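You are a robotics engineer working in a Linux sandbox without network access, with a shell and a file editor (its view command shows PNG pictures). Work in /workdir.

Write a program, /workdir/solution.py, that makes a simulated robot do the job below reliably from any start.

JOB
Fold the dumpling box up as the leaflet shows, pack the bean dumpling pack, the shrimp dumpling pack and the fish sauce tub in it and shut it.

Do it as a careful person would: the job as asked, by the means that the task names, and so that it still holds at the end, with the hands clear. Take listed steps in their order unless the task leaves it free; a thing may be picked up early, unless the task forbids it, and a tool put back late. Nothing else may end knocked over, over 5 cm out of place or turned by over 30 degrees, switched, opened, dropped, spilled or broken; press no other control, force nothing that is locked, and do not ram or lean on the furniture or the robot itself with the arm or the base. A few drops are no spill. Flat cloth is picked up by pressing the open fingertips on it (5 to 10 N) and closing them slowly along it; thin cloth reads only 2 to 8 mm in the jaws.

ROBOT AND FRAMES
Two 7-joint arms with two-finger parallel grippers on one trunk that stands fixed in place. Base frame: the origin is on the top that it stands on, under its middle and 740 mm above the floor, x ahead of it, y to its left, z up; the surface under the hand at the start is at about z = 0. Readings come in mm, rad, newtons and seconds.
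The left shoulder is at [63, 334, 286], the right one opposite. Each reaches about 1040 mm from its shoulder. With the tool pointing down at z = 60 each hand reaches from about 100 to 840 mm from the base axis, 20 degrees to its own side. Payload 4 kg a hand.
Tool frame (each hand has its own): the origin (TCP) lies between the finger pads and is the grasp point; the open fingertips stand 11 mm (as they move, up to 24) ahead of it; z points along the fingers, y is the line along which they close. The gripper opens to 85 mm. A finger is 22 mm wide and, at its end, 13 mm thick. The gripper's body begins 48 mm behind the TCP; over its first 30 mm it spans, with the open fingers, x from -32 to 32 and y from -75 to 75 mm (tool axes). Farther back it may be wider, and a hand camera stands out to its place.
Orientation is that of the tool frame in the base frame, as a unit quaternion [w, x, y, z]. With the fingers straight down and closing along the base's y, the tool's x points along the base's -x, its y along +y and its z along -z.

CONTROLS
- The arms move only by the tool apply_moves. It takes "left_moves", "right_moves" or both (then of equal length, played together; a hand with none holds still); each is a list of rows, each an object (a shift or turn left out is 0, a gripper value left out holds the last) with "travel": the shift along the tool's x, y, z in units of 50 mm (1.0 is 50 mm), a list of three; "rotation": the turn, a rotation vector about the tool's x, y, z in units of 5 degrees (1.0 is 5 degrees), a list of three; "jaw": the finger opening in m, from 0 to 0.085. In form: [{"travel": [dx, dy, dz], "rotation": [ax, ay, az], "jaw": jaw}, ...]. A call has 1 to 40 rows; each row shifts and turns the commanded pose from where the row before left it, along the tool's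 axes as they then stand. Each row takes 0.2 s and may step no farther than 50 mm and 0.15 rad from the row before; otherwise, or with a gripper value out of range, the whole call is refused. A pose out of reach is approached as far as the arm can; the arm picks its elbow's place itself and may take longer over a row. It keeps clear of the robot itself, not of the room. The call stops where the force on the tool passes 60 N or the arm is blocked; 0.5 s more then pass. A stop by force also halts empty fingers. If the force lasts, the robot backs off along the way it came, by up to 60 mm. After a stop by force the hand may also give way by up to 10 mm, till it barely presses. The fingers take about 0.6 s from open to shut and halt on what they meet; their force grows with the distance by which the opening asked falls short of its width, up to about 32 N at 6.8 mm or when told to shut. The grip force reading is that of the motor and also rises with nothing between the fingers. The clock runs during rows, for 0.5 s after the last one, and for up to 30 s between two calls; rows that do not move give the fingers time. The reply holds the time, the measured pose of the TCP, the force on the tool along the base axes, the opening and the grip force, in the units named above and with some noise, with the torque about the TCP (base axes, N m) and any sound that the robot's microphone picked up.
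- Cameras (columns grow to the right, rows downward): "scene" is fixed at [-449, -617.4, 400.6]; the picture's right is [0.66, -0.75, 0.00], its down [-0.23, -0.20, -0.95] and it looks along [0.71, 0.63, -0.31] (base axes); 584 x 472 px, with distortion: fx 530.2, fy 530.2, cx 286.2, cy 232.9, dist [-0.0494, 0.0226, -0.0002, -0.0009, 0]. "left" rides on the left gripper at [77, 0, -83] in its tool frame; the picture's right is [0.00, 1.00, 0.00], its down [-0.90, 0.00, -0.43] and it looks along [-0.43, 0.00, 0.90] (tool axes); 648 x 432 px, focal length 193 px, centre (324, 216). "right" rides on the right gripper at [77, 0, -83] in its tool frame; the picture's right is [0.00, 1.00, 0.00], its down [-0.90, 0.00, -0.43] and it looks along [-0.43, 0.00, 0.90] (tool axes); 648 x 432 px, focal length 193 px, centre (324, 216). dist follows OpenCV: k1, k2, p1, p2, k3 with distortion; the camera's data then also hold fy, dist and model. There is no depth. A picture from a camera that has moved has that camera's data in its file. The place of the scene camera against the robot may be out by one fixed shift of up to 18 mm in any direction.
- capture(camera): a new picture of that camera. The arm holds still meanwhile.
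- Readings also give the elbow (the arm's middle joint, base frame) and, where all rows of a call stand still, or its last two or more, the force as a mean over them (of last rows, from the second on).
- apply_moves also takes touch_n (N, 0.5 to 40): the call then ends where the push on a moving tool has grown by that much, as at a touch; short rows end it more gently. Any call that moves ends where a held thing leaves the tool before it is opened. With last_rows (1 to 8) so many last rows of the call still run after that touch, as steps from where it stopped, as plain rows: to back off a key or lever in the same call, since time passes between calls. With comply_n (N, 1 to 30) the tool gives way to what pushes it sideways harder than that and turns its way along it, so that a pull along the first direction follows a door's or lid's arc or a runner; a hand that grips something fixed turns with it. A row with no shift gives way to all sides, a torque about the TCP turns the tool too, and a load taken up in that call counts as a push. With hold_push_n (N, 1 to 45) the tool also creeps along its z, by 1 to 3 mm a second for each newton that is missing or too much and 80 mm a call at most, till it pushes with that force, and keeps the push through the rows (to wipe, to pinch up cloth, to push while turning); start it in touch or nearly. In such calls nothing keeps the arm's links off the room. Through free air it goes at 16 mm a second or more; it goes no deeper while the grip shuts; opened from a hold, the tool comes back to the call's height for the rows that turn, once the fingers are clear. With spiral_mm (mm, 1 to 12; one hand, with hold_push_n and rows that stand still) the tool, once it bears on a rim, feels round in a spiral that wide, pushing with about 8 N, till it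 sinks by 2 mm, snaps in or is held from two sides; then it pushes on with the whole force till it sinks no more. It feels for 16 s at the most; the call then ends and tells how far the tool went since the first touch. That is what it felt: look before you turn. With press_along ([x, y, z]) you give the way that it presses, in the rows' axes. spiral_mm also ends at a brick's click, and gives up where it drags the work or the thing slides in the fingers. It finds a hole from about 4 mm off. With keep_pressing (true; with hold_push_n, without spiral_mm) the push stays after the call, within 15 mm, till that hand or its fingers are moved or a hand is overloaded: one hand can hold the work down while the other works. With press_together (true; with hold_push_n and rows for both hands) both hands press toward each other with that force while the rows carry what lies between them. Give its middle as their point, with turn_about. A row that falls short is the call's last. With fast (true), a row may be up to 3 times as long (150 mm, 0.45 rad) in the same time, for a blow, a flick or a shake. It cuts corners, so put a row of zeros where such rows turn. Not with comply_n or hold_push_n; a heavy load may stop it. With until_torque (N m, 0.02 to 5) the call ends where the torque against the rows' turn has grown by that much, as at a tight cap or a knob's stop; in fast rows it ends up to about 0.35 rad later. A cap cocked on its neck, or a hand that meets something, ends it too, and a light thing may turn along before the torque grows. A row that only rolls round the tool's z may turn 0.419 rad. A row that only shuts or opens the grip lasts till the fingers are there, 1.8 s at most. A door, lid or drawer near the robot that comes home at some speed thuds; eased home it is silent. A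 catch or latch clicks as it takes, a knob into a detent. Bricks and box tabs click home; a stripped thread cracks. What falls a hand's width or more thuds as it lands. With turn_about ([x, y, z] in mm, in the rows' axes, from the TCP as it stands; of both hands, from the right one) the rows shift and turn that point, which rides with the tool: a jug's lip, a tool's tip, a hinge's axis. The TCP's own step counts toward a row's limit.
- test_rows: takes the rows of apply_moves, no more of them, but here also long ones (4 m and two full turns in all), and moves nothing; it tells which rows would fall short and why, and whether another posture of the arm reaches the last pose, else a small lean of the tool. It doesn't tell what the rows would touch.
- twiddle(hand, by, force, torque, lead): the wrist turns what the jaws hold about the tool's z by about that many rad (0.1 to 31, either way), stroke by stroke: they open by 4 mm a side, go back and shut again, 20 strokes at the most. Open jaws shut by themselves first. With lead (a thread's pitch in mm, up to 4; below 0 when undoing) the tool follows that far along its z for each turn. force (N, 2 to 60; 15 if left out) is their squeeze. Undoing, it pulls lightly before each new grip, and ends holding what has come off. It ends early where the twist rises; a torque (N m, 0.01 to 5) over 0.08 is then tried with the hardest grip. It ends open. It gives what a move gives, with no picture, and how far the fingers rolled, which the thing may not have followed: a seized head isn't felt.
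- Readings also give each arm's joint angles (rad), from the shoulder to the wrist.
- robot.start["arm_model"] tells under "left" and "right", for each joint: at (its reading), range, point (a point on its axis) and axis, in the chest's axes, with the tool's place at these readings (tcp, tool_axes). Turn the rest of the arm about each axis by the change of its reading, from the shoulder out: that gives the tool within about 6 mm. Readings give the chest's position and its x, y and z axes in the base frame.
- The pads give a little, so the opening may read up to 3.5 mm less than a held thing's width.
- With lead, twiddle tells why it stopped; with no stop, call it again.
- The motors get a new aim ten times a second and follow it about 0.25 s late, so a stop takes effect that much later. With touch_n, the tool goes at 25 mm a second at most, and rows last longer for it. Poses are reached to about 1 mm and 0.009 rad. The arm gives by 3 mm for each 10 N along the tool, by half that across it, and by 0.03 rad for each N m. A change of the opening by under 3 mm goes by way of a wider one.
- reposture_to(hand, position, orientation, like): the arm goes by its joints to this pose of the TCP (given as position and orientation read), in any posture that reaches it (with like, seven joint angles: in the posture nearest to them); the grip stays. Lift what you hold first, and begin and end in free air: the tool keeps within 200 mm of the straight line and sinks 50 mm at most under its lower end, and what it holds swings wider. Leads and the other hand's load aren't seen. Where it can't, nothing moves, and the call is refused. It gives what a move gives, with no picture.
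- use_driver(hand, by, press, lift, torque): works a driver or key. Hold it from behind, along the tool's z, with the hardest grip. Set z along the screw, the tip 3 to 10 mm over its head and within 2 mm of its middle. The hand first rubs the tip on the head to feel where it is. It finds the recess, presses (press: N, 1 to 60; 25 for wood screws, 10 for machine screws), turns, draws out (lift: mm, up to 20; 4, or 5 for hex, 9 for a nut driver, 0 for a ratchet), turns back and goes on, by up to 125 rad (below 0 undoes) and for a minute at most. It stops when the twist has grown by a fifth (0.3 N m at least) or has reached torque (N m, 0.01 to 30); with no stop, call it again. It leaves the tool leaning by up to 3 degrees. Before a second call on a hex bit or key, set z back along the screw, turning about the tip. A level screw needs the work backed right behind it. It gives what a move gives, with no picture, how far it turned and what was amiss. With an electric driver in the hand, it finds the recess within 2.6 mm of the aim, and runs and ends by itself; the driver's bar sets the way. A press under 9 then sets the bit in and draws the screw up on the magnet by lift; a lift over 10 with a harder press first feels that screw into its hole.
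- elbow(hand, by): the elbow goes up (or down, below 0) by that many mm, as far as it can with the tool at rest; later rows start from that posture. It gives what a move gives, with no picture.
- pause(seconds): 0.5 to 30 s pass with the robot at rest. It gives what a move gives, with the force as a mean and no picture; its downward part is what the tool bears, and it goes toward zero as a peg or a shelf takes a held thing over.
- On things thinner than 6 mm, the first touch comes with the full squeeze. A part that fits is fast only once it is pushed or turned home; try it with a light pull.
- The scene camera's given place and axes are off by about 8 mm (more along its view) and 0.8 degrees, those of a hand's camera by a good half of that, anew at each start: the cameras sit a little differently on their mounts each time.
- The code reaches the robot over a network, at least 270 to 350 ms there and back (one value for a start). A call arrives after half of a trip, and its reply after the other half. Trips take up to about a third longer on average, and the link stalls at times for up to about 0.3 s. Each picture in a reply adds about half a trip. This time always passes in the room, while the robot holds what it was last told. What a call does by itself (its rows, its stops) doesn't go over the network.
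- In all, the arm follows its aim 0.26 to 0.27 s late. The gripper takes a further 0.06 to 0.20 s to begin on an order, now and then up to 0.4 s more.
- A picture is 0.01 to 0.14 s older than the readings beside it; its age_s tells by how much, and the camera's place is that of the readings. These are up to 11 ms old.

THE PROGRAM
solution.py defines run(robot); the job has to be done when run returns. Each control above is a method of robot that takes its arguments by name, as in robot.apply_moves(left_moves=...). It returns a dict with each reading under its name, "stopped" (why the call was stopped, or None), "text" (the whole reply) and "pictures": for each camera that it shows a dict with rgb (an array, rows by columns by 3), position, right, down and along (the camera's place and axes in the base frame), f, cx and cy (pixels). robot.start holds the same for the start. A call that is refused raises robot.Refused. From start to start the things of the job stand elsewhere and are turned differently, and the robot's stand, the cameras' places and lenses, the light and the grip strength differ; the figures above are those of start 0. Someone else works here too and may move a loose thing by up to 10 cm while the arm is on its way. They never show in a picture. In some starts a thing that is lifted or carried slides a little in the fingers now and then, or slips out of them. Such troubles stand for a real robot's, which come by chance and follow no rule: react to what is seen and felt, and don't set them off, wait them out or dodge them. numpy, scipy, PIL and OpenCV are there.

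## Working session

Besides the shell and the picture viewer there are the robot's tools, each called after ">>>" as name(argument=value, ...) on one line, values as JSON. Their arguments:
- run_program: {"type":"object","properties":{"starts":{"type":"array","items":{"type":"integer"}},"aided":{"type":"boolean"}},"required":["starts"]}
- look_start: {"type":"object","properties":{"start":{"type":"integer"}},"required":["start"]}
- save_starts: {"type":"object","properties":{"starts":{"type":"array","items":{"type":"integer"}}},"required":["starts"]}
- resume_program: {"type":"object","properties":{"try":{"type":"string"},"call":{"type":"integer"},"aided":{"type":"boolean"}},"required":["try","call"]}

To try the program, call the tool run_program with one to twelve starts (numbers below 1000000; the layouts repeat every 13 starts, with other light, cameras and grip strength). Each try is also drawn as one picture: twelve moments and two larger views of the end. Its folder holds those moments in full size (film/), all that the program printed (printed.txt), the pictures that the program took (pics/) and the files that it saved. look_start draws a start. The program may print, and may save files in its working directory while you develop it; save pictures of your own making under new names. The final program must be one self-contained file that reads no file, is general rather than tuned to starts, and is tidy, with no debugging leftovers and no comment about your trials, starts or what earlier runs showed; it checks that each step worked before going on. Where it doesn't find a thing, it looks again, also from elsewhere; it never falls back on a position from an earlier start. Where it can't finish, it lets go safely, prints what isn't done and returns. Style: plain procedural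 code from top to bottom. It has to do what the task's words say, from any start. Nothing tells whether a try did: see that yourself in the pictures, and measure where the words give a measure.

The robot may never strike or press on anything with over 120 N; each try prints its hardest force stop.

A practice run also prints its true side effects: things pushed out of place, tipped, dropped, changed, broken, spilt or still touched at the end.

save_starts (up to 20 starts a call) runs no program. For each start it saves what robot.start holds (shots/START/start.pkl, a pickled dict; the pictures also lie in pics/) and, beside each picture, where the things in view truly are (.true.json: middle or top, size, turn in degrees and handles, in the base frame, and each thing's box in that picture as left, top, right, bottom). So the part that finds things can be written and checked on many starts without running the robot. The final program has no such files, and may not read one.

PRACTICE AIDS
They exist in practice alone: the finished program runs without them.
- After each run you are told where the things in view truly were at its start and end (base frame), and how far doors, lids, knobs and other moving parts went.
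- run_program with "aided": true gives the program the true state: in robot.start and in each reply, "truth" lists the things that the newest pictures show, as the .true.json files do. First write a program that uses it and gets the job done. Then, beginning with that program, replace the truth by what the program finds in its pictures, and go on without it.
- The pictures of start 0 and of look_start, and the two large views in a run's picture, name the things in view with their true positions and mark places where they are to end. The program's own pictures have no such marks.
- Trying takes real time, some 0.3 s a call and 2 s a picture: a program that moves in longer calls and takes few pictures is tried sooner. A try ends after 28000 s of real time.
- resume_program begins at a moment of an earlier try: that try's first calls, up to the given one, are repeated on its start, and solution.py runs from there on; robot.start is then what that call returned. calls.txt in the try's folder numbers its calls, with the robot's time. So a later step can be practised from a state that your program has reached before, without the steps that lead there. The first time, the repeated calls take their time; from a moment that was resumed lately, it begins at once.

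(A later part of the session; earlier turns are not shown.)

>>> run_program(starts=[0,1,2,3,4,5,6,7,8,9,10,12], aided=true)

```text
start 0: the program ran to its end; ended at 520 s after 221 calls; force stops 0; side effects: none; picture: runs/050_start0/film.png
truly, at the start (base frame, mm): dumpling box middle [168.0, 161.0, 1.0], turned -90.0 degrees; bean dumpling pack middle [183.0, -280.0, 9.0], turned 75.0 degrees; dumpling box inside top [172.0, 161.0, 2.0], turned -90.0 degrees; shrimp dumpling pack middle [122.0, -185.0, 9.0], turned 179.0 degrees; fish sauce tub middle [15.0, -201.0, 9.0], turned -102.0 degrees; dumpling box right lid wing middle [342.0, 58.0, 1.0], turned to 0.0 degrees (shut 90.0, open 0.0); leaflet middle [394.0, -228.0, 133.0], turned -89.0 degrees; dumpling box right back ear middle [254.0, 54.0, 1.0], turned to 0.0 degrees (shut 90.0, open 0.0); dumpling box lid middle [341.0, 161.0, 1.0], turned to -0.0 degrees (shut 90.0, open 0.0); dumpling box tuck flap middle [425.0, 162.0, 1.0], turned to -0.0 degrees (shut 90.0, open 0.0); dumpling box back wall middle [255.0, 161.0, 1.0], turned to -0.0 degrees (shut 90.0, open 0.0); dumpling box right outer wall middle [168.0, 41.0, 1.0], turned to -0.0 degrees (shut 90.0, open 0.0); dumpling box right wall top middle [168.0, 4.0, 1.0], turned to 0.0 degrees (shut 90.0, open 0.0); dumpling box right inner wall middle [168.0, -31.0, 1.0], turned to 0.0 degrees (shut 90.0, open 0.0); dumpling box left lid wing middle [342.0, 264.0, 1.0], turned to 0.0 degrees (shut 90.0, open 0.0); dumpling box left back ear middle [253.0, 268.0, 1.0], turned to 0.0 degrees (shut 90.0, open 0.0)
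truly, at the end (base frame, mm): dumpling box middle [445.0, 348.0, 1.0], turned -90.0 degrees; dumpling box inside top [449.0, 348.0, 2.0], turned -90.0 degrees; shrimp dumpling pack middle [122.0, -185.0, 9.0], turned 179.0 degrees; fish sauce tub middle [15.0, -201.0, 9.0], turned -102.0 degrees; dumpling box right wall top middle [445.0, 265.0, 69.0], turned to 86.9 degrees (shut 90.0, open 0.0); dumpling box tuck flap middle [497.0, 349.0, 205.0], turned to 0.4 degrees (shut 90.0, open 0.0); dumpling box right lid wing middle [499.0, 246.0, 122.0], turned to 0.4 degrees (shut 90.0, open 0.0); dumpling box right inner wall middle [445.0, 267.0, 36.0], turned to 92.5 degrees (shut 90.0, open 0.0); dumpling box right outer wall middle [445.0, 262.0, 35.0], turned to 89.6 degrees (shut 90.0, open 0.0); dumpling box front wall middle [391.0, 348.0, 35.0], turned to 88.8 degrees (shut 90.0, open 0.0); dumpling box left lid wing middle [497.0, 452.0, 122.0], turned to 1.2 degrees (shut 90.0, open 0.0); dumpling box lid middle [498.0, 349.0, 121.0], turned to 0.6 degrees (shut 90.0, open 0.0); dumpling box left inner wall middle [444.0, 464.0, 72.0], turned to 66.0 degrees (shut 90.0, open 0.0); dumpling box back wall middle [498.0, 349.0, 35.0], turned to 89.8 degrees (shut 90.0, open 0.0); dumpling box left front ear middle [414.0, 431.0, 34.0], turned to 90.5 degrees (shut 90.0, open 0.0); dumpling box left wall top middle [444.0, 487.0, 47.0], turned to 30.3 degrees (shut 90.0, open 0.0)
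truly, parts that move: dumpling box right lid wing turns from 90 (shut) to 0 (open) degrees: 0 at the start, 0 to 0.6 on the way, 0.4 at the end; dumpling box right back ear turns from 90 (shut) to 0 (open) degrees: 0 at the start, 0 to 172 on the way, 89.5 at the end; dumpling box lid turns from 90 (shut) to 0 (open) degrees: -0 at the start, -0 to 2.4 on the way, 0.6 at the end; dumpling box tuck flap turns from 90 (shut) to 0 (open) degrees: -0 at the start, -0 to 0.6 on the way, 0.4 at the end; dumpling box back wall turns from 90 (shut) to 0 (open) degrees: -0 at the start, -0.1 to 90.4 on the way, 89.8 at the end; dumpling box right outer wall turns from 90 (shut) to 0 (open) degrees: -0 at the start, -0.6 to 90.5 on the way, 89.6 at the end; dumpling box right wall top turns from 90 (shut) to 0 (open) degrees: 0 at the start, 0 to 89 on the way, 86.9 at the end; dumpling box right inner wall turns from 90 (shut) to 0 (open) degrees: 0 at the start, 0 to 103.4 on the way, 92.5 at the end
Stopped: the left side wall did not lock. Not done: lock the side walls; pack the three items; shut the lid

start 1: the program ran to its end; ended at 451 s after 189 calls; force stops 0; side effects: none; picture: runs/050_start1/film.png
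truly, at the start (base frame, mm): dumpling box middle [123.0, 165.0, 1.0], turned -99.0 degrees; bean dumpling pack middle [178.0, -255.0, 9.0], turned 60.0 degrees; dumpling box inside top [127.0, 164.0, 2.0], turned -99.0 degrees; shrimp dumpling pack middle [78.0, -226.0, 9.0], turned 120.0 degrees; fish sauce tub middle [164.0, -104.0, 9.0], turned -105.0 degrees; leaflet middle [355.0, -289.0, 133.0], turned -95.0 degrees; dumpling box tuck flap middle [377.0, 126.0, 1.0], turned to -0.0 degrees (shut 90.0, open 0.0); dumpling box left lid wing middle [311.0, 240.0, 1.0], turned to 0.0 degrees (shut 90.0, open 0.0); dumpling box lid middle [295.0, 138.0, 1.0], turned to -0.0 degrees (shut 90.0, open 0.0); dumpling box right lid wing middle [280.0, 36.0, 1.0], turned to 0.0 degrees (shut 90.0, open 0.0); dumpling box back wall middle [209.0, 151.0, 1.0], turned to -0.0 degrees (shut 90.0, open 0.0); dumpling box left back ear middle [224.0, 258.0, 1.0], turned to 0.0 degrees (shut 90.0, open 0.0); dumpling box right back ear middle [191.0, 46.0, 1.0], turned to 0.0 degrees (shut 90.0, open 0.0); dumpling box left outer wall middle [141.0, 283.0, 1.0], turned to -0.0 degrees (shut 90.0, open 0.0); dumpling box left inner wall middle [152.0, 355.0, 1.0], turned to 0.0 degrees (shut 90.0, open 0.0); dumpling box right outer wall middle [105.0, 46.0, 1.0], turned to -0.0 degrees (shut 90.0, open 0.0)
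truly, at the end (base frame, mm): dumpling box middle [430.0, 328.0, 1.0], turned -91.0 degrees; bean dumpling pack middle [178.0, -255.0, 9.0], turned 60.0 degrees; dumpling box inside top [434.0, 328.0, 2.0], turned -91.0 degrees; shrimp dumpling pack middle [78.0, -226.0, 9.0], turned 120.0 degrees; fish sauce tub middle [164.0, -104.0, 9.0], turned -105.0 degrees; dumpling box tuck flap middle [483.0, 328.0, 205.0], turned to 0.4 degrees (shut 90.0, open 0.0); dumpling box left lid wing middle [484.0, 431.0, 122.0], turned to 1.2 degrees (shut 90.0, open 0.0); dumpling box left front ear middle [400.0, 407.0, 34.0], turned to 103.7 degrees (shut 90.0, open 0.0); dumpling box lid middle [483.0, 327.0, 121.0], turned to 0.3 degrees (shut 90.0, open 0.0); dumpling box right lid wing middle [481.0, 224.0, 122.0], turned to 0.8 degrees (shut 90.0, open 0.0); dumpling box left back ear middle [461.0, 410.0, 33.0], turned to 91.9 degrees (shut 90.0, open 0.0); dumpling box front wall middle [376.0, 329.0, 35.0], turned to 89.3 degrees (shut 90.0, open 0.0); dumpling box left outer wall middle [432.0, 448.0, 1.0], turned to 0.2 degrees (shut 90.0, open 0.0); dumpling box right wall top middle [428.0, 245.0, 69.0], turned to 86.8 degrees (shut 90.0, open 0.0); dumpling box back wall middle [483.0, 327.0, 35.0], turned to 89.8 degrees (shut 90.0, open 0.0); dumpling box left wall top middle [432.0, 485.0, 1.0], turned to -0.1 degrees (shut 90.0, open 0.0)
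truly, parts that move: dumpling box tuck flap turns from 90 (shut) to 0 (open) degrees: -0 at the start, -0 to 0.8 on the way, 0.4 at the end; dumpling box left lid wing turns from 90 (shut) to 0 (open) degrees: 0 at the start, 0 to 1.3 on the way, 1.2 at the end; dumpling box lid turns from 90 (shut) to 0 (open) degrees: -0 at the start, -0 to 1.8 on the way, 0.3 at the end; dumpling box right lid wing turns from 90 (shut) to 0 (open) degrees: 0 at the start, 0 to 1 on the way, 0.8 at the end; dumpling box back wall turns from 90 (shut) to 0 (open) degrees: -0 at the start, -0.1 to 90.4 on the way, 89.8 at the end; dumpling box left back ear turns from 90 (shut) to 0 (open) degrees: 0 at the start, 0 to 172 on the way, 91.9 at the end; dumpling box right back ear turns from 90 (shut) to 0 (open) degrees: 0 at the start, 0 to 172 on the way, 89.5 at the end; dumpling box left outer wall turns from 90 (shut) to 0 (open) degrees: -0 at the start, -0.2 to 9.2 on the way, 0.2 at the end
Stopped: the right side wall did not lock. Not done: lock the side walls; pack the three items; shut the lid

start 2: the program ran to its end; ended at 568 s after 225 calls; force stops 0; side effects: none; picture: runs/050_start2/film.png
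truly, at the start (base frame, mm): dumpling box middle [70.0, 164.0, 1.0], turned -109.0 degrees; bean dumpling pack middle [114.0, -64.0, 9.0], turned -71.0 degrees; dumpling box inside top [74.0, 163.0, 2.0], turned -109.0 degrees; shrimp dumpling pack middle [121.0, -166.0, 9.0], turned -157.0 degrees; fish sauce tub middle [9.0, -230.0, 9.0], turned -99.0 degrees; leaflet middle [343.0, -206.0, 133.0], turned -90.0 degrees; dumpling box left lid wing middle [268.0, 206.0, 1.0], turned to 0.0 degrees (shut 90.0, open 0.0); dumpling box tuck flap middle [314.0, 82.0, 1.0], turned to -0.0 degrees (shut 90.0, open 0.0); dumpling box lid middle [235.0, 109.0, 1.0], turned to -0.0 degrees (shut 90.0, open 0.0); dumpling box left back ear middle [186.0, 238.0, 1.0], turned to 0.0 degrees (shut 90.0, open 0.0); dumpling box back wall middle [153.0, 136.0, 1.0], turned to -0.0 degrees (shut 90.0, open 0.0); dumpling box right lid wing middle [203.0, 11.0, 1.0], turned to 0.0 degrees (shut 90.0, open 0.0); dumpling box left outer wall middle [108.0, 278.0, 1.0], turned to -0.0 degrees (shut 90.0, open 0.0); dumpling box left wall top middle [120.0, 312.0, 1.0], turned to 0.0 degrees (shut 90.0, open 0.0); dumpling box left inner wall middle [131.0, 346.0, 1.0], turned to 0.0 degrees (shut 90.0, open 0.0); dumpling box right back ear middle [117.0, 35.0, 1.0], turned to 0.0 degrees (shut 90.0, open 0.0)
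truly, at the end (base frame, mm): bean dumpling pack middle [295.0, 213.0, 9.0], turned 120.0 degrees; shrimp dumpling pack middle [121.0, -166.0, 9.0], turned -157.0 degrees; fish sauce tub middle [9.0, -230.0, 9.0], turned -99.0 degrees; dumpling box right wall top middle [395.0, 315.0, 69.0], turned to 88.2 degrees (shut 90.0, open 0.0); dumpling box right lid wing middle [448.0, 295.0, 122.0], turned to -0.2 degrees (shut 90.0, open 0.0); dumpling box right outer wall middle [395.0, 313.0, 35.0], turned to 89.6 degrees (shut 90.0, open 0.0); dumpling box front wall middle [341.0, 399.0, 35.0], turned to 88.9 degrees (shut 90.0, open 0.0); dumpling box lid middle [448.0, 399.0, 121.0], turned to 0.6 degrees (shut 90.0, open 0.0); dumpling box back wall middle [449.0, 399.0, 35.0], turned to 90.0 degrees (shut 90.0, open 0.0); dumpling box left inner wall middle [395.0, 479.0, 36.0], turned to 89.9 degrees (shut 90.0, open 0.0); dumpling box left lid wing middle [448.0, 502.0, 122.0], turned to 0.7 degrees (shut 90.0, open 0.0); leaflet middle [343.0, -206.0, 133.0], turned -90.0 degrees
truly, parts that move: dumpling box left lid wing turns from 90 (shut) to 0 (open) degrees: 0 at the start, 0 to 0.8 on the way, 0.7 at the end; dumpling box tuck flap turns from 90 (shut) to 0 (open) degrees: -0 at the start, -0 to 0.5 on the way, 0.2 at the end; dumpling box lid turns from 90 (shut) to 0 (open) degrees: -0 at the start, -0 to 2 on the way, 0.6 at the end; dumpling box left back ear turns from 90 (shut) to 0 (open) degrees: 0 at the start, 0 to 172 on the way, 89.5 at the end; dumpling box back wall turns from 90 (shut) to 0 (open) degrees: -0 at the start, -0.1 to 91.9 on the way, 90 at the end; dumpling box right lid wing turns from 90 (shut) to 0 (open) degrees: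 0 at the start, -1.2 to 0.6 on the way, -0.2 at the end; dumpling box left outer wall turns from 90 (shut) to 0 (open) degrees: -0 at the start, -1.9 to 90.4 on the way, 89.6 at the end; dumpling box left wall top turns from 90 (shut) to 0 (open) degrees: 0 at the start, 0 to 90.5 on the way, 89.5 at the end
Stopped: an arm could not go its way. Not done: pack the three items; shut the lid
The left hand could not be drawn back.

start 3: the program ran to its end; ended at 466 s after 190 calls; force stops 1, the hardest at 62 N; side effects: none; picture: runs/050_start3/film.png
truly, at the start (base frame, mm): dumpling box middle [93.0, 164.0, 1.0], turned -108.0 degrees; bean dumpling pack middle [168.0, -77.0, 9.0], turned 36.0 degrees; shrimp dumpling pack middle [79.0, -206.0, 9.0], turned -174.0 degrees; fish sauce tub middle [215.0, 63.0, 11.0], turned 164.0 degrees; dumpling box tuck flap middle [337.0, 84.0, 1.0], turned to 0.0 degrees (shut 90.0, open 0.0); leaflet middle [371.0, -208.0, 133.0], turned -92.0 degrees; dumpling box right lid wing middle [227.0, 12.0, 1.0], turned to 0.0 degrees (shut 90.0, open 0.0); dumpling box lid middle [258.0, 110.0, 1.0], turned to 0.0 degrees (shut 90.0, open 0.0); dumpling box left lid wing middle [291.0, 208.0, 1.0], turned to 0.0 degrees (shut 90.0, open 0.0); dumpling box back wall middle [176.0, 137.0, 1.0], turned to -0.0 degrees (shut 90.0, open 0.0); dumpling box right back ear middle [141.0, 36.0, 1.0], turned to 0.0 degrees (shut 90.0, open 0.0); dumpling box left back ear middle [208.0, 239.0, 1.0], turned to 0.0 degrees (shut 90.0, open 0.0); dumpling box left inner wall middle [152.0, 347.0, 1.0], turned to 0.0 degrees (shut 90.0, open 0.0); dumpling box right outer wall middle [56.0, 50.0, 1.0], turned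 to 0.0 degrees (shut 90.0, open 0.0); dumpling box left wall top middle [141.0, 313.0, 1.0], turned to 0.0 degrees (shut 90.0, open 0.0); dumpling box right inner wall middle [33.0, -19.0, 1.0], turned to 0.0 degrees (shut 90.0, open 0.0)
truly, at the end (base frame, mm): dumpling box middle [336.0, 404.0, 1.0], turned -90.0 degrees; bean dumpling pack middle [168.0, -77.0, 9.0], turned 36.0 degrees; dumpling box inside top [340.0, 404.0, 2.0], turned -90.0 degrees; shrimp dumpling pack middle [79.0, -206.0, 9.0], turned -174.0 degrees; fish sauce tub middle [188.0, -184.0, 9.0], turned 178.0 degrees; dumpling box lid middle [447.0, 404.0, 107.0], turned to 2.3 degrees (shut 90.0, open 0.0); dumpling box right lid wing middle [448.0, 301.0, 107.0], turned to -0.9 degrees (shut 90.0, open 0.0); dumpling box tuck flap middle [485.0, 404.0, 181.0], turned to 0.6 degrees (shut 90.0, open 0.0); dumpling box back wall middle [407.0, 404.0, 31.0], turned to 60.5 degrees (shut 90.0, open 0.0); dumpling box left lid wing middle [447.0, 507.0, 107.0], turned to 0.9 degrees (shut 90.0, open 0.0); dumpling box left back ear middle [385.0, 487.0, 41.0], turned to 91.3 degrees (shut 90.0, open 0.0); dumpling box right inner wall middle [336.0, 263.0, 70.0], turned to -13.7 degrees (shut 90.0, open 0.0); dumpling box right back ear middle [385.0, 321.0, 41.0], turned to 91.8 degrees (shut 90.0, open 0.0); dumpling box left front ear middle [288.0, 482.0, 40.0], turned to 103.5 degrees (shut 90.0, open 0.0); dumpling box right wall top middle [336.0, 258.0, 34.0], turned to 83.4 degrees (shut 90.0, open 0.0); dumpling box front wall middle [267.0, 404.0, 31.0], turned to 61.8 degrees (shut 90.0, open 0.0)
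truly, parts that move: dumpling box tuck flap turns from 90 (shut) to 0 (open) degrees: 0 at the start, 0 to 0.6 on the way, 0.6 at the end; dumpling box right lid wing turns from 90 (shut) to 0 (open) degrees: 0 at the start, -0.9 to 0.6 on the way, -0.9 at the end; dumpling box lid turns from 90 (shut) to 0 (open) degrees: 0 at the start, 0 to 2.4 on the way, 2.3 at the end; dumpling box left lid wing turns from 90 (shut) to 0 (open) degrees: 0 at the start, 0 to 1.1 on the way, 0.9 at the end; dumpling box back wall turns from 90 (shut) to 0 (open) degrees: -0 at the start, -0 to 90.2 on the way, 60.5 at the end; dumpling box right back ear turns from 90 (shut) to 0 (open) degrees: 0 at the start, 0 to 172 on the way, 91.8 at the end; dumpling box left back ear turns from 90 (shut) to 0 (open) degrees: 0 at the start, 0 to 172 on the way, 91.3 at the end; dumpling box left inner wall turns from 90 (shut) to 0 (open) degrees: 0 at the start, 0 to 0 on the way, 0 at the end
Stopped: an arm could not go its way. Not done: lock the side walls; pack the three items; shut the lid

start 4: the program ran to its end; ended at 246 s after 102 calls; force stops 0; side effects: none; picture: runs/050_start4/film.png
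truly, at the start (base frame, mm): dumpling box middle [51.0, 160.0, 1.0], turned -54.0 degrees; bean dumpling pack middle [43.0, -212.0, 9.0], turned 77.0 degrees; dumpling box inside top [54.0, 162.0, 2.0], turned -54.0 degrees; shrimp dumpling pack middle [182.0, -133.0, 9.0], turned -177.0 degrees; fish sauce tub middle [148.0, -301.0, 9.0], turned 4.0 degrees; leaflet middle [362.0, -221.0, 133.0], turned -85.0 degrees; dumpling box right lid wing middle [253.0, 178.0, 1.0], turned to 0.0 degrees (shut 90.0, open 0.0); cross slat middle [169.0, -585.0, 15.0], turned 0.0 degrees; dumpling box right back ear middle [183.0, 123.0, 1.0], turned to 0.0 degrees (shut 90.0, open 0.0); dumpling box right inner wall middle [163.0, 4.0, 1.0], turned to 0.0 degrees (shut 90.0, open 0.0); dumpling box right wall top middle [142.0, 33.0, 1.0], turned to 0.0 degrees (shut 90.0, open 0.0); dumpling box right outer wall middle [121.0, 62.0, 1.0], turned to -0.0 degrees (shut 90.0, open 0.0); cross slat middle [169.0, -641.0, 15.0], turned 0.0 degrees; dumpling box lid middle [192.0, 261.0, 1.0], turned to -0.0 degrees (shut 90.0, open 0.0); dumpling box tuck flap middle [259.0, 310.0, 1.0], turned to -0.0 degrees (shut 90.0, open 0.0); dumpling box back wall middle [122.0, 211.0, 1.0], turned to -0.0 degrees (shut 90.0, open 0.0)
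truly, at the end (base frame, mm): dumpling box middle [199.0, 248.0, 1.0], turned -79.0 degrees; bean dumpling pack middle [43.0, -212.0, 9.0], turned 77.0 degrees; dumpling box inside top [203.0, 249.0, 2.0], turned -79.0 degrees; shrimp dumpling pack middle [182.0, -133.0, 9.0], turned -177.0 degrees; fish sauce tub middle [148.0, -301.0, 9.0], turned 4.0 degrees; dumpling box right outer wall middle [223.0, 131.0, 1.0], turned to -0.0 degrees (shut 90.0, open 0.0); dumpling box right wall top middle [230.0, 95.0, 1.0], turned to 0.0 degrees (shut 90.0, open 0.0); dumpling box right back ear middle [304.0, 160.0, 1.0], turned to 0.5 degrees (shut 90.0, open 0.0); dumpling box right inner wall middle [237.0, 60.0, 1.0], turned to 0.0 degrees (shut 90.0, open 0.0); dumpling box right front ear middle [136.0, 126.0, 1.0], turned to 0.1 degrees (shut 90.0, open 0.0); dumpling box back wall middle [285.0, 265.0, 1.0], turned to -0.0 degrees (shut 90.0, open 0.0); dumpling box right lid wing middle [391.0, 181.0, 1.0], turned to 0.6 degrees (shut 90.0, open 0.0); dumpling box front wall middle [114.0, 231.0, 1.0], turned to 0.0 degrees (shut 90.0, open 0.0); dumpling box lid middle [370.0, 282.0, 1.0], turned to 0.0 degrees (shut 90.0, open 0.0); dumpling box left back ear middle [262.0, 370.0, 1.0], turned to 0.6 degrees (shut 90.0, open 0.0); dumpling box left outer wall middle [176.0, 366.0, 1.0], turned to 0.0 degrees (shut 90.0, open 0.0)
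truly, parts that move: dumpling box right lid wing turns from 90 (shut) to 0 (open) degrees: 0 at the start, 0 to 0.6 on the way, 0.6 at the end; dumpling box right back ear turns from 90 (shut) to 0 (open) degrees: 0 at the start, 0 to 0.5 on the way, 0.5 at the end; dumpling box right inner wall turns from 90 (shut) to 0 (open) degrees: 0 at the start, 0 to 0.1 on the way, 0 at the end; dumpling box right wall top turns from 90 (shut) to 0 (open) degrees: 0 at the start, 0 to 0 on the way, 0 at the end; dumpling box right outer wall turns from 90 (shut) to 0 (open) degrees: -0 at the start, -0 to -0 on the way, -0 at the end; dumpling box lid turns from 90 (shut) to 0 (open) degrees: -0 at the start, -0 to 0.1 on the way, 0 at the end; dumpling box tuck flap turns from 90 (shut) to 0 (open) degrees: -0 at the start, -0 to 0.5 on the way, 0.4 at the end; dumpling box back wall turns from 90 (shut) to 0 (open) degrees: -0 at the start, -0.1 to -0 on the way, -0 at the end
Stopped: the blank could not be brought to the wall. Not done: find the blank and bring it to the wall; raise the back and front walls; lock the side walls; pack the three items; shut the lid

start 5: the program ran to its end; ended at 506 s after 218 calls; force stops 0; side effects: none; picture: runs/050_start5/film.png
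truly, at the start (base frame, mm): dumpling box middle [178.0, 130.0, 1.0], turned -75.0 degrees; bean dumpling pack middle [21.0, -162.0, 9.0], turned 168.0 degrees; dumpling box inside top [181.0, 131.0, 2.0], turned -75.0 degrees; shrimp dumpling pack middle [146.0, -169.0, 9.0], turned 118.0 degrees; fish sauce tub middle [162.0, -319.0, 9.0], turned 122.0 degrees; leaflet middle [379.0, -280.0, 133.0], turned -95.0 degrees; dumpling box right lid wing middle [373.0, 76.0, 1.0], turned to 0.0 degrees (shut 90.0, open 0.0); dumpling box right back ear middle [288.0, 49.0, 1.0], turned to 0.0 degrees (shut 90.0, open 0.0); dumpling box lid middle [345.0, 176.0, 1.0], turned to -0.0 degrees (shut 90.0, open 0.0); dumpling box back wall middle [262.0, 153.0, 1.0], turned to -0.0 degrees (shut 90.0, open 0.0); dumpling box tuck flap middle [426.0, 197.0, 1.0], turned to -0.0 degrees (shut 90.0, open 0.0); dumpling box right outer wall middle [209.0, 14.0, 1.0], turned to -0.0 degrees (shut 90.0, open 0.0); dumpling box right wall top middle [218.0, -21.0, 1.0], turned to 0.0 degrees (shut 90.0, open 0.0); dumpling box right inner wall middle [228.0, -55.0, 1.0], turned to 0.0 degrees (shut 90.0, open 0.0); dumpling box left lid wing middle [319.0, 275.0, 1.0], turned to 0.0 degrees (shut 90.0, open 0.0); dumpling box left back ear middle [233.0, 256.0, 1.0], turned to 0.0 degrees (shut 90.0, open 0.0)
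truly, at the end (base frame, mm): dumpling box middle [445.0, 348.0, 1.0], turned -90.0 degrees; bean dumpling pack middle [21.0, -162.0, 9.0], turned 168.0 degrees; dumpling box inside top [449.0, 348.0, 2.0], turned -90.0 degrees; shrimp dumpling pack middle [146.0, -169.0, 9.0], turned 118.0 degrees; dumpling box right wall top middle [445.0, 264.0, 69.0], turned to 86.3 degrees (shut 90.0, open 0.0); dumpling box tuck flap middle [497.0, 348.0, 205.0], turned to 0.4 degrees (shut 90.0, open 0.0); dumpling box right lid wing middle [498.0, 245.0, 122.0], turned to 0.5 degrees (shut 90.0, open 0.0); dumpling box right inner wall middle [445.0, 267.0, 36.0], turned to 93.1 degrees (shut 90.0, open 0.0); dumpling box right outer wall middle [445.0, 262.0, 35.0], turned to 89.6 degrees (shut 90.0, open 0.0); dumpling box front wall middle [391.0, 348.0, 35.0], turned to 89.3 degrees (shut 90.0, open 0.0); dumpling box lid middle [498.0, 348.0, 121.0], turned to 0.6 degrees (shut 90.0, open 0.0); dumpling box left lid wing middle [498.0, 451.0, 122.0], turned to 1.0 degrees (shut 90.0, open 0.0); dumpling box left inner wall middle [445.0, 463.0, 72.0], turned to 65.3 degrees (shut 90.0, open 0.0); dumpling box back wall middle [499.0, 348.0, 35.0], turned to 90.0 degrees (shut 90.0, open 0.0); dumpling box left front ear middle [415.0, 431.0, 34.0], turned to 89.4 degrees (shut 90.0, open 0.0); dumpling box left wall top middle [445.0, 487.0, 47.0], turned to 32.2 degrees (shut 90.0, open 0.0)
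truly, parts that move: dumpling box right lid wing turns from 90 (shut) to 0 (open) degrees: 0 at the start, 0 to 0.6 on the way, 0.5 at the end; dumpling box right back ear turns from 90 (shut) to 0 (open) degrees: 0 at the start, 0 to 172 on the way, 89.5 at the end; dumpling box lid turns from 90 (shut) to 0 (open) degrees: -0 at the start, -0 to 1.3 on the way, 0.6 at the end; dumpling box back wall turns from 90 (shut) to 0 (open) degrees: -0 at the start, -0.1 to 90.2 on the way, 90 at the end; dumpling box tuck flap turns from 90 (shut) to 0 (open) degrees: -0 at the start, -0 to 0.7 on the way, 0.4 at the end; dumpling box right outer wall turns from 90 (shut) to 0 (open) degrees: -0 at the start, -0.1 to 90.5 on the way, 89.6 at the end; dumpling box right wall top turns from 90 (shut) to 0 (open) degrees: 0 at the start, 0 to 93.2 on the way, 86.3 at the end; dumpling box right inner wall turns from 90 (shut) to 0 (open) degrees: 0 at the start, 0 to 108.4 on the way, 93.1 at the end
Stopped: the left side wall did not lock. Not done: lock the side walls; pack the three items; shut the lid

start 6: the program ran to its end; ended at 643 s after 254 calls; force stops 0; side effects: none; picture: runs/050_start6/film.png
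truly, at the start (base frame, mm): dumpling box middle [188.0, 171.0, 1.0], turned -80.0 degrees; bean dumpling pack middle [177.0, -291.0, 9.0], turned 169.0 degrees; dumpling box inside top [191.0, 172.0, 2.0], turned -80.0 degrees; shrimp dumpling pack middle [179.0, -102.0, 9.0], turned 48.0 degrees; fish sauce tub middle [183.0, -201.0, 9.0], turned 3.0 degrees; leaflet middle [380.0, -280.0, 133.0], turned -92.0 degrees; dumpling box right lid wing middle [377.0, 99.0, 1.0], turned to 0.0 degrees (shut 90.0, open 0.0); dumpling box right back ear middle [290.0, 80.0, 1.0], turned to 0.0 degrees (shut 90.0, open 0.0); dumpling box lid middle [359.0, 201.0, 1.0], turned to -0.0 degrees (shut 90.0, open 0.0); dumpling box back wall middle [274.0, 186.0, 1.0], turned to -0.0 degrees (shut 90.0, open 0.0); dumpling box tuck flap middle [441.0, 215.0, 1.0], turned to -0.0 degrees (shut 90.0, open 0.0); dumpling box right outer wall middle [208.0, 53.0, 1.0], turned to -0.0 degrees (shut 90.0, open 0.0); dumpling box right wall top middle [214.0, 17.0, 1.0], turned to 0.0 degrees (shut 90.0, open 0.0); dumpling box right inner wall middle [220.0, -18.0, 1.0], turned to 0.0 degrees (shut 90.0, open 0.0); dumpling box left lid wing middle [342.0, 302.0, 1.0], turned to 0.0 degrees (shut 90.0, open 0.0); dumpling box left back ear middle [254.0, 291.0, 1.0], turned to 0.0 degrees (shut 90.0, open 0.0)
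truly, at the end (base frame, mm): shrimp dumpling pack middle [445.0, 351.0, 28.0], turned -7.0 degrees; fish sauce tub middle [183.0, -201.0, 9.0], turned 3.0 degrees; leaflet middle [380.0, -280.0, 133.0], turned -92.0 degrees; cross slat middle [169.0, -585.0, 15.0], turned 0.0 degrees
truly, parts that move: dumpling box right lid wing turns from 90 (shut) to 0 (open) degrees: 0 at the start, 0 to 0.5 on the way, 0.4 at the end; dumpling box right back ear turns from 90 (shut) to 0 (open) degrees: 0 at the start, 0 to 172 on the way, 89.5 at the end; dumpling box lid turns from 90 (shut) to 0 (open) degrees: -0 at the start, -0 to 0.8 on the way, 0.5 at the end; dumpling box back wall turns from 90 (shut) to 0 (open) degrees: -0 at the start, -0.1 to 90.2 on the way, 89.9 at the end; dumpling box tuck flap turns from 90 (shut) to 0 (open) degrees: -0 at the start, -0 to 0.5 on the way, 0.3 at the end; dumpling box right outer wall turns from 90 (shut) to 0 (open) degrees: -0 at the start, -0.1 to 90.4 on the way, 89.6 at the end; dumpling box right wall top turns from 90 (shut) to 0 (open) degrees: 0 at the start, -0.3 to 90 on the way, 86.9 at the end; dumpling box right inner wall turns from 90 (shut) to 0 (open) degrees: 0 at the start, -1.5 to 107.6 on the way, 92.5 at the end
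Stopped: there is no room to grasp the fish sauce tub. Not done: pack the three items; shut the lid

start 7: the program ran to its end; ended at 842 s after 334 calls; force stops 0; side effects: none; picture: runs/050_start7/film.png
truly, at the start (base frame, mm): dumpling box middle [93.0, 166.0, 1.0], turned -87.0 degrees; bean dumpling pack middle [34.0, -218.0, 9.0], turned 121.0 degrees; dumpling box inside top [97.0, 166.0, 2.0], turned -87.0 degrees; shrimp dumpling pack middle [172.0, -230.0, 9.0], turned -20.0 degrees; fish sauce tub middle [198.0, -25.0, 9.0], turned -121.0 degrees; leaflet middle [355.0, -297.0, 133.0], turned -93.0 degrees; dumpling box tuck flap middle [350.0, 180.0, 1.0], turned to -0.0 degrees (shut 90.0, open 0.0); dumpling box lid middle [267.0, 175.0, 1.0], turned to -0.0 degrees (shut 90.0, open 0.0); dumpling box right lid wing middle [273.0, 72.0, 1.0], turned to 0.0 degrees (shut 90.0, open 0.0); dumpling box left lid wing middle [262.0, 278.0, 1.0], turned to 0.0 degrees (shut 90.0, open 0.0); dumpling box back wall middle [181.0, 171.0, 1.0], turned to -0.0 degrees (shut 90.0, open 0.0); dumpling box right back ear middle [185.0, 64.0, 1.0], turned to 0.0 degrees (shut 90.0, open 0.0); dumpling box left back ear middle [173.0, 277.0, 1.0], turned to 0.0 degrees (shut 90.0, open 0.0)
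truly, at the end (base frame, mm): dumpling box left wall top middle [440.0, 424.0, 69.0], turned to 87.4 degrees (shut 90.0, open 0.0); dumpling box lid middle [444.0, 340.0, 68.0], turned to 91.1 degrees (shut 90.0, open 0.0); dumpling box left lid wing middle [442.0, 413.0, 43.0], turned to 99.0 degrees (shut 90.0, open 0.0); dumpling box tuck flap middle [391.0, 338.0, 37.0], turned to 88.5 degrees (shut 90.0, open 0.0); dumpling box front wall middle [389.0, 338.0, 35.0], turned to 90.4 degrees (shut 90.0, open 0.0); dumpling box left inner wall middle [440.0, 421.0, 36.0], turned to 92.0 degrees (shut 90.0, open 0.0); dumpling box left outer wall middle [440.0, 426.0, 35.0], turned to 89.6 degrees (shut 90.0, open 0.0); dumpling box right wall top middle [445.0, 256.0, 69.0], turned to 87.7 degrees (shut 90.0, open 0.0); dumpling box back wall middle [496.0, 342.0, 35.0], turned to 89.6 degrees (shut 90.0, open 0.0); dumpling box right lid wing middle [446.0, 265.0, 43.0], turned to 95.7 degrees (shut 90.0, open 0.0); dumpling box right inner wall middle [445.0, 259.0, 36.0], turned to 91.7 degrees (shut 90.0, open 0.0); dumpling box right outer wall middle [445.0, 254.0, 35.0], turned to 89.6 degrees (shut 90.0, open 0.0)
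truly, parts that move: dumpling box tuck flap turns from 90 (shut) to 0 (open) degrees: -0 at the start, -0 to 113.2 on the way, 88.5 at the end; dumpling box lid turns from 90 (shut) to 0 (open) degrees: -0 at the start, -1.7 to 91.1 on the way, 91.1 at the end; dumpling box right lid wing turns from 90 (shut) to 0 (open) degrees: 0 at the start, 0 to 172 on the way, 95.7 at the end; dumpling box left lid wing turns from 90 (shut) to 0 (open) degrees: 0 at the start, 0 to 172 on the way, 99 at the end; dumpling box back wall turns from 90 (shut) to 0 (open) degrees: -0 at the start, -0 to 90.1 on the way, 89.6 at the end; dumpling box right back ear turns from 90 (shut) to 0 (open) degrees: 0 at the start, 0 to 172 on the way, 89.5 at the end; dumpling box left back ear turns from 90 (shut) to 0 (open) degrees: 0 at the start, 0 to 172 on the way, 89.5 at the end; dumpling box right inner wall turns from 90 (shut) to 0 (open) degrees: 0 at the start, 0 to 107.1 on the way, 91.7 at the end
The box is folded, packed and shut.

start 8: the program ran to its end; ended at 859 s after 326 calls; force stops 0; side effects: none; picture: runs/050_start8/film.png
truly, at the start (base frame, mm): dumpling box middle [74.0, 175.0, 1.0], turned -97.0 degrees; bean dumpling pack middle [161.0, -211.0, 9.0], turned 97.0 degrees; shrimp dumpling pack middle [18.0, -190.0, 9.0], turned 109.0 degrees; fish sauce tub middle [140.0, -99.0, 9.0], turned 84.0 degrees; leaflet middle [387.0, -250.0, 133.0], turned -93.0 degrees; dumpling box tuck flap middle [329.0, 142.0, 1.0], turned to -0.0 degrees (shut 90.0, open 0.0); dumpling box left lid wing middle [260.0, 255.0, 1.0], turned to 0.0 degrees (shut 90.0, open 0.0); dumpling box lid middle [247.0, 153.0, 1.0], turned to -0.0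 degrees (shut 90.0, open 0.0); dumpling box right lid wing middle [234.0, 50.0, 1.0], turned to 0.0 degrees (shut 90.0, open 0.0); dumpling box left back ear middle [173.0, 270.0, 1.0], turned to 0.0 degrees (shut 90.0, open 0.0); dumpling box back wall middle [161.0, 164.0, 1.0], turned to -0.0 degrees (shut 90.0, open 0.0)
truly, at the end (base frame, mm): dumpling box left wall top middle [437.0, 426.0, 69.0], turned to 87.2 degrees (shut 90.0, open 0.0); dumpling box lid middle [444.0, 343.0, 68.0], turned to 93.8 degrees (shut 90.0, open 0.0); dumpling box left lid wing middle [441.0, 417.0, 43.0], turned to 96.1 degrees (shut 90.0, open 0.0); dumpling box tuck flap middle [390.0, 341.0, 36.0], turned to 85.6 degrees (shut 90.0, open 0.0); dumpling box front wall middle [386.0, 341.0, 35.0], turned to 91.0 degrees (shut 90.0, open 0.0); dumpling box left inner wall middle [437.0, 423.0, 36.0], turned to 92.2 degrees (shut 90.0, open 0.0); dumpling box left outer wall middle [437.0, 428.0, 35.0], turned to 89.6 degrees (shut 90.0, open 0.0); dumpling box right wall top middle [442.0, 259.0, 69.0], turned to 87.5 degrees (shut 90.0, open 0.0); dumpling box back wall middle [495.0, 344.0, 35.0], turned to 87.1 degrees (shut 90.0, open 0.0); dumpling box right lid wing middle [446.0, 268.0, 43.0], turned to 96.1 degrees (shut 90.0, open 0.0); dumpling box right inner wall middle [442.0, 262.0, 36.0], turned to 91.8 degrees (shut 90.0, open 0.0); dumpling box right outer wall middle [442.0, 256.0, 35.0], turned to 89.6 degrees (shut 90.0, open 0.0); leaflet middle [387.0, -250.0, 133.0], turned -93.0 degrees
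truly, parts that move: dumpling box tuck flap turns from 90 (shut) to 0 (open) degrees: -0 at the start, -0 to 113.3 on the way, 85.6 at the end; dumpling box left lid wing turns from 90 (shut) to 0 (open) degrees: 0 at the start, 0 to 172 on the way, 96.1 at the end; dumpling box lid turns from 90 (shut) to 0 (open) degrees: -0 at the start, -1.1 to 93.8 on the way, 93.8 at the end; dumpling box right lid wing turns from 90 (shut) to 0 (open) degrees: 0 at the start, 0 to 172 on the way, 96.1 at the end; dumpling box left back ear turns from 90 (shut) to 0 (open) degrees: 0 at the start, 0 to 172 on the way, 89.5 at the end; dumpling box back wall turns from 90 (shut) to 0 (open) degrees: -0 at the start, -0 to 90.1 on the way, 87.1 at the end; dumpling box right back ear turns from 90 (shut) to 0 (open) degrees: 0 at the start, 0 to 172 on the way, 89.5 at the end; dumpling box right inner wall turns from 90 (shut) to 0 (open) degrees: 0 at the start, 0 to 106.9 on the way, 91.8 at the end
The box is folded, packed and shut.

start 9: the program ran to its end; ended at 675 s after 268 calls; force stops 0; side effects: none; picture: runs/050_start9/film.png
truly, at the start (base frame, mm): dumpling box middle [150.0, 163.0, 1.0], turned -70.0 degrees; bean dumpling pack middle [8.0, -183.0, 9.0], turned -171.0 degrees; dumpling box inside top [154.0, 164.0, 2.0], turned -70.0 degrees; shrimp dumpling pack middle [190.0, -103.0, 9.0], turned 21.0 degrees; fish sauce tub middle [102.0, -209.0, 9.0], turned 138.0 degrees; leaflet middle [370.0, -218.0, 133.0], turned -92.0 degrees; dumpling box tuck flap middle [391.0, 252.0, 1.0], turned to -0.0 degrees (shut 90.0, open 0.0); dumpling box lid middle [313.0, 223.0, 1.0], turned to -0.0 degrees (shut 90.0, open 0.0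); dumpling box right lid wing middle [349.0, 126.0, 1.0], turned to 0.0 degrees (shut 90.0, open 0.0); dumpling box left lid wing middle [278.0, 320.0, 1.0], turned to 0.0 degrees (shut 90.0, open 0.0); dumpling box back wall middle [232.0, 193.0, 1.0], turned to -0.0 degrees (shut 90.0, open 0.0); dumpling box right back ear middle [268.0, 92.0, 1.0], turned to 0.0 degrees (shut 90.0, open 0.0); dumpling box left back ear middle [194.0, 293.0, 1.0], turned to 0.0 degrees (shut 90.0, open 0.0); dumpling box right outer wall middle [191.0, 50.0, 1.0], turned to -0.0 degrees (shut 90.0, open 0.0); dumpling box right inner wall middle [216.0, -17.0, 1.0], turned to 0.0 degrees (shut 90.0, open 0.0); dumpling box right wall top middle [204.0, 16.0, 1.0], turned to 0.0 degrees (shut 90.0, open 0.0)
truly, at the end (base frame, mm): dumpling box middle [445.0, 345.0, 1.0], turned -90.0 degrees; bean dumpling pack middle [447.0, 347.0, 11.0], turned 172.0 degrees; shrimp dumpling pack middle [204.0, 27.0, 9.0], turned -150.0 degrees; fish sauce tub middle [102.0, -209.0, 9.0], turned 138.0 degrees; leaflet middle [370.0, -218.0, 133.0], turned -92.0 degrees; dumpling box right outer wall middle [445.0, 259.0, 35.0], turned to 89.6 degrees (shut 90.0, open 0.0); dumpling box right lid wing middle [498.0, 242.0, 122.0], turned to 0.4 degrees (shut 90.0, open 0.0); dumpling box front wall middle [391.0, 345.0, 35.0], turned to 89.0 degrees (shut 90.0, open 0.0); cross slat middle [169.0, -535.0, 15.0], turned 0.0 degrees; cross slat middle [169.0, -591.0, 15.0], turned 0.0 degrees; cross slat middle [169.0, -647.0, 15.0], turned 0.0 degrees
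truly, parts that move: dumpling box tuck flap turns from 90 (shut) to 0 (open) degrees: -0 at the start, -0 to 0.5 on the way, 0.3 at the end; dumpling box lid turns from 90 (shut) to 0 (open) degrees: -0 at the start, -0 to 1.3 on the way, 0.7 at the end; dumpling box right lid wing turns from 90 (shut) to 0 (open) degrees: 0 at the start, 0 to 0.5 on the way, 0.4 at the end; dumpling box left lid wing turns from 90 (shut) to 0 (open) degrees: 0 at the start, 0 to 1.5 on the way, 1.2 at the end; dumpling box back wall turns from 90 (shut) to 0 (open) degrees: -0 at the start, -0.1 to 90.1 on the way, 90 at the end; dumpling box right back ear turns from 90 (shut) to 0 (open) degrees: 0 at the start, 0 to 172 on the way, 89.5 at the end; dumpling box left back ear turns from 90 (shut) to 0 (open) degrees: 0 at the start, 0 to 172 on the way, 89.5 at the end; dumpling box right outer wall turns from 90 (shut) to 0 (open) degrees: -0 at the start, -0.1 to 90.4 on the way, 89.6 at the end
Stopped: an arm could not go its way. Not done: pack the three items; shut the lid
The left hand could not be drawn back.

start 10: the program ran to its end; ended at 849 s after 333 calls; force stops 0; side effects: none; picture: runs/050_start10/film.png
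truly, at the start (base frame, mm): dumpling box middle [144.0, 151.0, 1.0], turned -105.0 degrees; bean dumpling pack middle [27.0, -220.0, 9.0], turned -80.0 degrees; dumpling box inside top [147.0, 150.0, 2.0], turned -105.0 degrees; shrimp dumpling pack middle [147.0, -188.0, 9.0], turned 92.0 degrees; fish sauce tub middle [236.0, -163.0, 9.0], turned 120.0 degrees; leaflet middle [397.0, -276.0, 133.0], turned -90.0 degrees; dumpling box tuck flap middle [392.0, 84.0, 1.0], turned to -0.0 degrees (shut 90.0, open 0.0); dumpling box lid middle [311.0, 106.0, 1.0], turned to -0.0 degrees (shut 90.0, open 0.0); dumpling box left lid wing middle [339.0, 206.0, 1.0], turned to 0.0 degrees (shut 90.0, open 0.0); dumpling box right lid wing middle [285.0, 6.0, 1.0], turned to 0.0 degrees (shut 90.0, open 0.0); dumpling box back wall middle [228.0, 129.0, 1.0], turned to -0.0 degrees (shut 90.0, open 0.0); dumpling box left back ear middle [254.0, 232.0, 1.0], turned to 0.0 degrees (shut 90.0, open 0.0); dumpling box right back ear middle [199.0, 26.0, 1.0], turned to 0.0 degrees (shut 90.0, open 0.0); dumpling box left outer wall middle [175.0, 267.0, 1.0], turned to -0.0 degrees (shut 90.0, open 0.0); dumpling box left wall top middle [184.0, 302.0, 1.0], turned to 0.0 degrees (shut 90.0, open 0.0); dumpling box right outer wall middle [112.0, 36.0, 1.0], turned to -0.0 degrees (shut 90.0, open 0.0)
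truly, at the end (base frame, mm): dumpling box left wall top middle [442.0, 430.0, 69.0], turned to 87.7 degrees (shut 90.0, open 0.0); dumpling box lid middle [445.0, 346.0, 69.0], turned to 90.2 degrees (shut 90.0, open 0.0); dumpling box left lid wing middle [443.0, 418.0, 44.0], turned to 100.9 degrees (shut 90.0, open 0.0); dumpling box tuck flap middle [392.0, 345.0, 38.0], turned to 89.4 degrees (shut 90.0, open 0.0); dumpling box front wall middle [390.0, 345.0, 35.0], turned to 90.0 degrees (shut 90.0, open 0.0); dumpling box left inner wall middle [442.0, 427.0, 36.0], turned to 91.7 degrees (shut 90.0, open 0.0); dumpling box left outer wall middle [442.0, 432.0, 35.0], turned to 89.6 degrees (shut 90.0, open 0.0); dumpling box right wall top middle [445.0, 262.0, 69.0], turned to 88.0 degrees (shut 90.0, open 0.0); dumpling box back wall middle [497.0, 347.0, 35.0], turned to 90.0 degrees (shut 90.0, open 0.0); dumpling box right lid wing middle [446.0, 271.0, 43.0], turned to 95.9 degrees (shut 90.0, open 0.0); dumpling box right inner wall middle [445.0, 265.0, 36.0], turned to 91.4 degrees (shut 90.0, open 0.0); dumpling box right outer wall middle [445.0, 260.0, 35.0], turned to 89.6 degrees (shut 90.0, open 0.0)
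truly, parts that move: dumpling box tuck flap turns from 90 (shut) to 0 (open) degrees: -0 at the start, -0 to 113.1 on the way, 89.4 at the end; dumpling box lid turns from 90 (shut) to 0 (open) degrees: -0 at the start, -2.1 to 90.2 on the way, 90.2 at the end; dumpling box left lid wing turns from 90 (shut) to 0 (open) degrees: 0 at the start, 0 to 172 on the way, 100.9 at the end; dumpling box right lid wing turns from 90 (shut) to 0 (open) degrees: 0 at the start, 0 to 172 on the way, 95.9 at the end; dumpling box back wall turns from 90 (shut) to 0 (open) degrees: -0 at the start, -0.1 to 90.2 on the way, 90 at the end; dumpling box left back ear turns from 90 (shut) to 0 (open) degrees: 0 at the start, 0 to 172 on the way, 89.5 at the end; dumpling box right back ear turns from 90 (shut) to 0 (open) degrees: 0 at the start, 0 to 172 on the way, 89.5 at the end; dumpling box left outer wall turns from 90 (shut) to 0 (open) degrees: -0 at the start, -0.1 to 90.5 on the way, 89.6 at the end
The box is folded, packed and shut.

start 12: the program ran to its end; ended at 518 s after 215 calls; force stops 0; side effects: none; picture: runs/050_start12/film.png
truly, at the start (base frame, mm): dumpling box middle [103.0, 153.0, 1.0], turned -83.0 degrees; bean dumpling pack middle [156.0, -285.0, 9.0], turned -176.0 degrees; dumpling box inside top [107.0, 154.0, 2.0], turned -83.0 degrees; shrimp dumpling pack middle [110.0, -155.0, 9.0], turned -179.0 degrees; fish sauce tub middle [203.0, -127.0, 9.0], turned 0.0 degrees; leaflet middle [387.0, -228.0, 133.0], turned -89.0 degrees; dumpling box right lid wing middle [289.0, 73.0, 1.0], turned to 0.0 degrees (shut 90.0, open 0.0); dumpling box tuck flap middle [358.0, 185.0, 1.0], turned to -0.0 degrees (shut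 90.0, open 0.0); dumpling box lid middle [276.0, 175.0, 1.0], turned to -0.0 degrees (shut 90.0, open 0.0); dumpling box right back ear middle [202.0, 58.0, 1.0], turned to 0.0 degrees (shut 90.0, open 0.0); dumpling box back wall middle [190.0, 164.0, 1.0], turned to -0.0 degrees (shut 90.0, open 0.0); dumpling box left lid wing middle [263.0, 277.0, 1.0], turned to 0.0 degrees (shut 90.0, open 0.0); dumpling box right outer wall middle [118.0, 34.0, 1.0], turned to -0.0 degrees (shut 90.0, open 0.0); dumpling box right wall top middle [123.0, -2.0, 1.0], turned to 0.0 degrees (shut 90.0, open 0.0); dumpling box right inner wall middle [127.0, -37.0, 1.0], turned to 0.0 degrees (shut 90.0, open 0.0); dumpling box left back ear middle [175.0, 270.0, 1.0], turned to 0.0 degrees (shut 90.0, open 0.0)
truly, at the end (base frame, mm): dumpling box middle [445.0, 341.0, 1.0], turned -90.0 degrees; bean dumpling pack middle [156.0, -285.0, 9.0], turned -176.0 degrees; dumpling box inside top [449.0, 341.0, 2.0], turned -90.0 degrees; shrimp dumpling pack middle [110.0, -155.0, 9.0], turned -179.0 degrees; fish sauce tub middle [203.0, -127.0, 9.0], turned 0.0 degrees; dumpling box right wall top middle [445.0, 258.0, 69.0], turned to 86.9 degrees (shut 90.0, open 0.0); dumpling box tuck flap middle [497.0, 341.0, 205.0], turned to 0.3 degrees (shut 90.0, open 0.0); dumpling box right lid wing middle [498.0, 238.0, 122.0], turned to 0.7 degrees (shut 90.0, open 0.0); dumpling box right inner wall middle [445.0, 261.0, 36.0], turned to 92.5 degrees (shut 90.0, open 0.0); dumpling box right outer wall middle [445.0, 255.0, 35.0], turned to 89.6 degrees (shut 90.0, open 0.0); dumpling box front wall middle [392.0, 341.0, 35.0], turned to 89.5 degrees (shut 90.0, open 0.0); dumpling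 box lid middle [498.0, 341.0, 121.0], turned to 0.4 degrees (shut 90.0, open 0.0); dumpling box left lid wing middle [498.0, 444.0, 122.0], turned to 1.0 degrees (shut 90.0, open 0.0); dumpling box back wall middle [499.0, 341.0, 35.0], turned to 90.2 degrees (shut 90.0, open 0.0); dumpling box left front ear middle [415.0, 422.0, 34.0], turned to 98.1 degrees (shut 90.0, open 0.0); dumpling box left back ear middle [476.0, 421.0, 33.0], turned to 98.1 degrees (shut 90.0, open 0.0)
truly, parts that move: dumpling box right lid wing turns from 90 (shut) to 0 (open) degrees: 0 at the start, 0 to 0.9 on the way, 0.7 at the end; dumpling box tuck flap turns from 90 (shut) to 0 (open) degrees: -0 at the start, -0 to 0.5 on the way, 0.3 at the end; dumpling box lid turns from 90 (shut) to 0 (open) degrees: -0 at the start, -0 to 1.2 on the way, 0.4 at the end; dumpling box right back ear turns from 90 (shut) to 0 (open) degrees: 0 at the start, 0 to 172 on the way, 89.5 at the end; dumpling box back wall turns from 90 (shut) to 0 (open) degrees: -0 at the start, -0 to 90.2 on the way, 90.2 at the end; dumpling box left lid wing turns from 90 (shut) to 0 (open) degrees: 0 at the start, 0 to 1.1 on the way, 1 at the end; dumpling box right outer wall turns from 90 (shut) to 0 (open) degrees: -0 at the start, -1.3 to 90.4 on the way, 89.6 at the end; dumpling box right wall top turns from 90 (shut) to 0 (open) degrees: 0 at the start, -0.1 to 90.3 on the way, 86.9 at the end
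Stopped: the left side wall did not lock. Not done: lock the side walls; pack the three items; shut the lid
```

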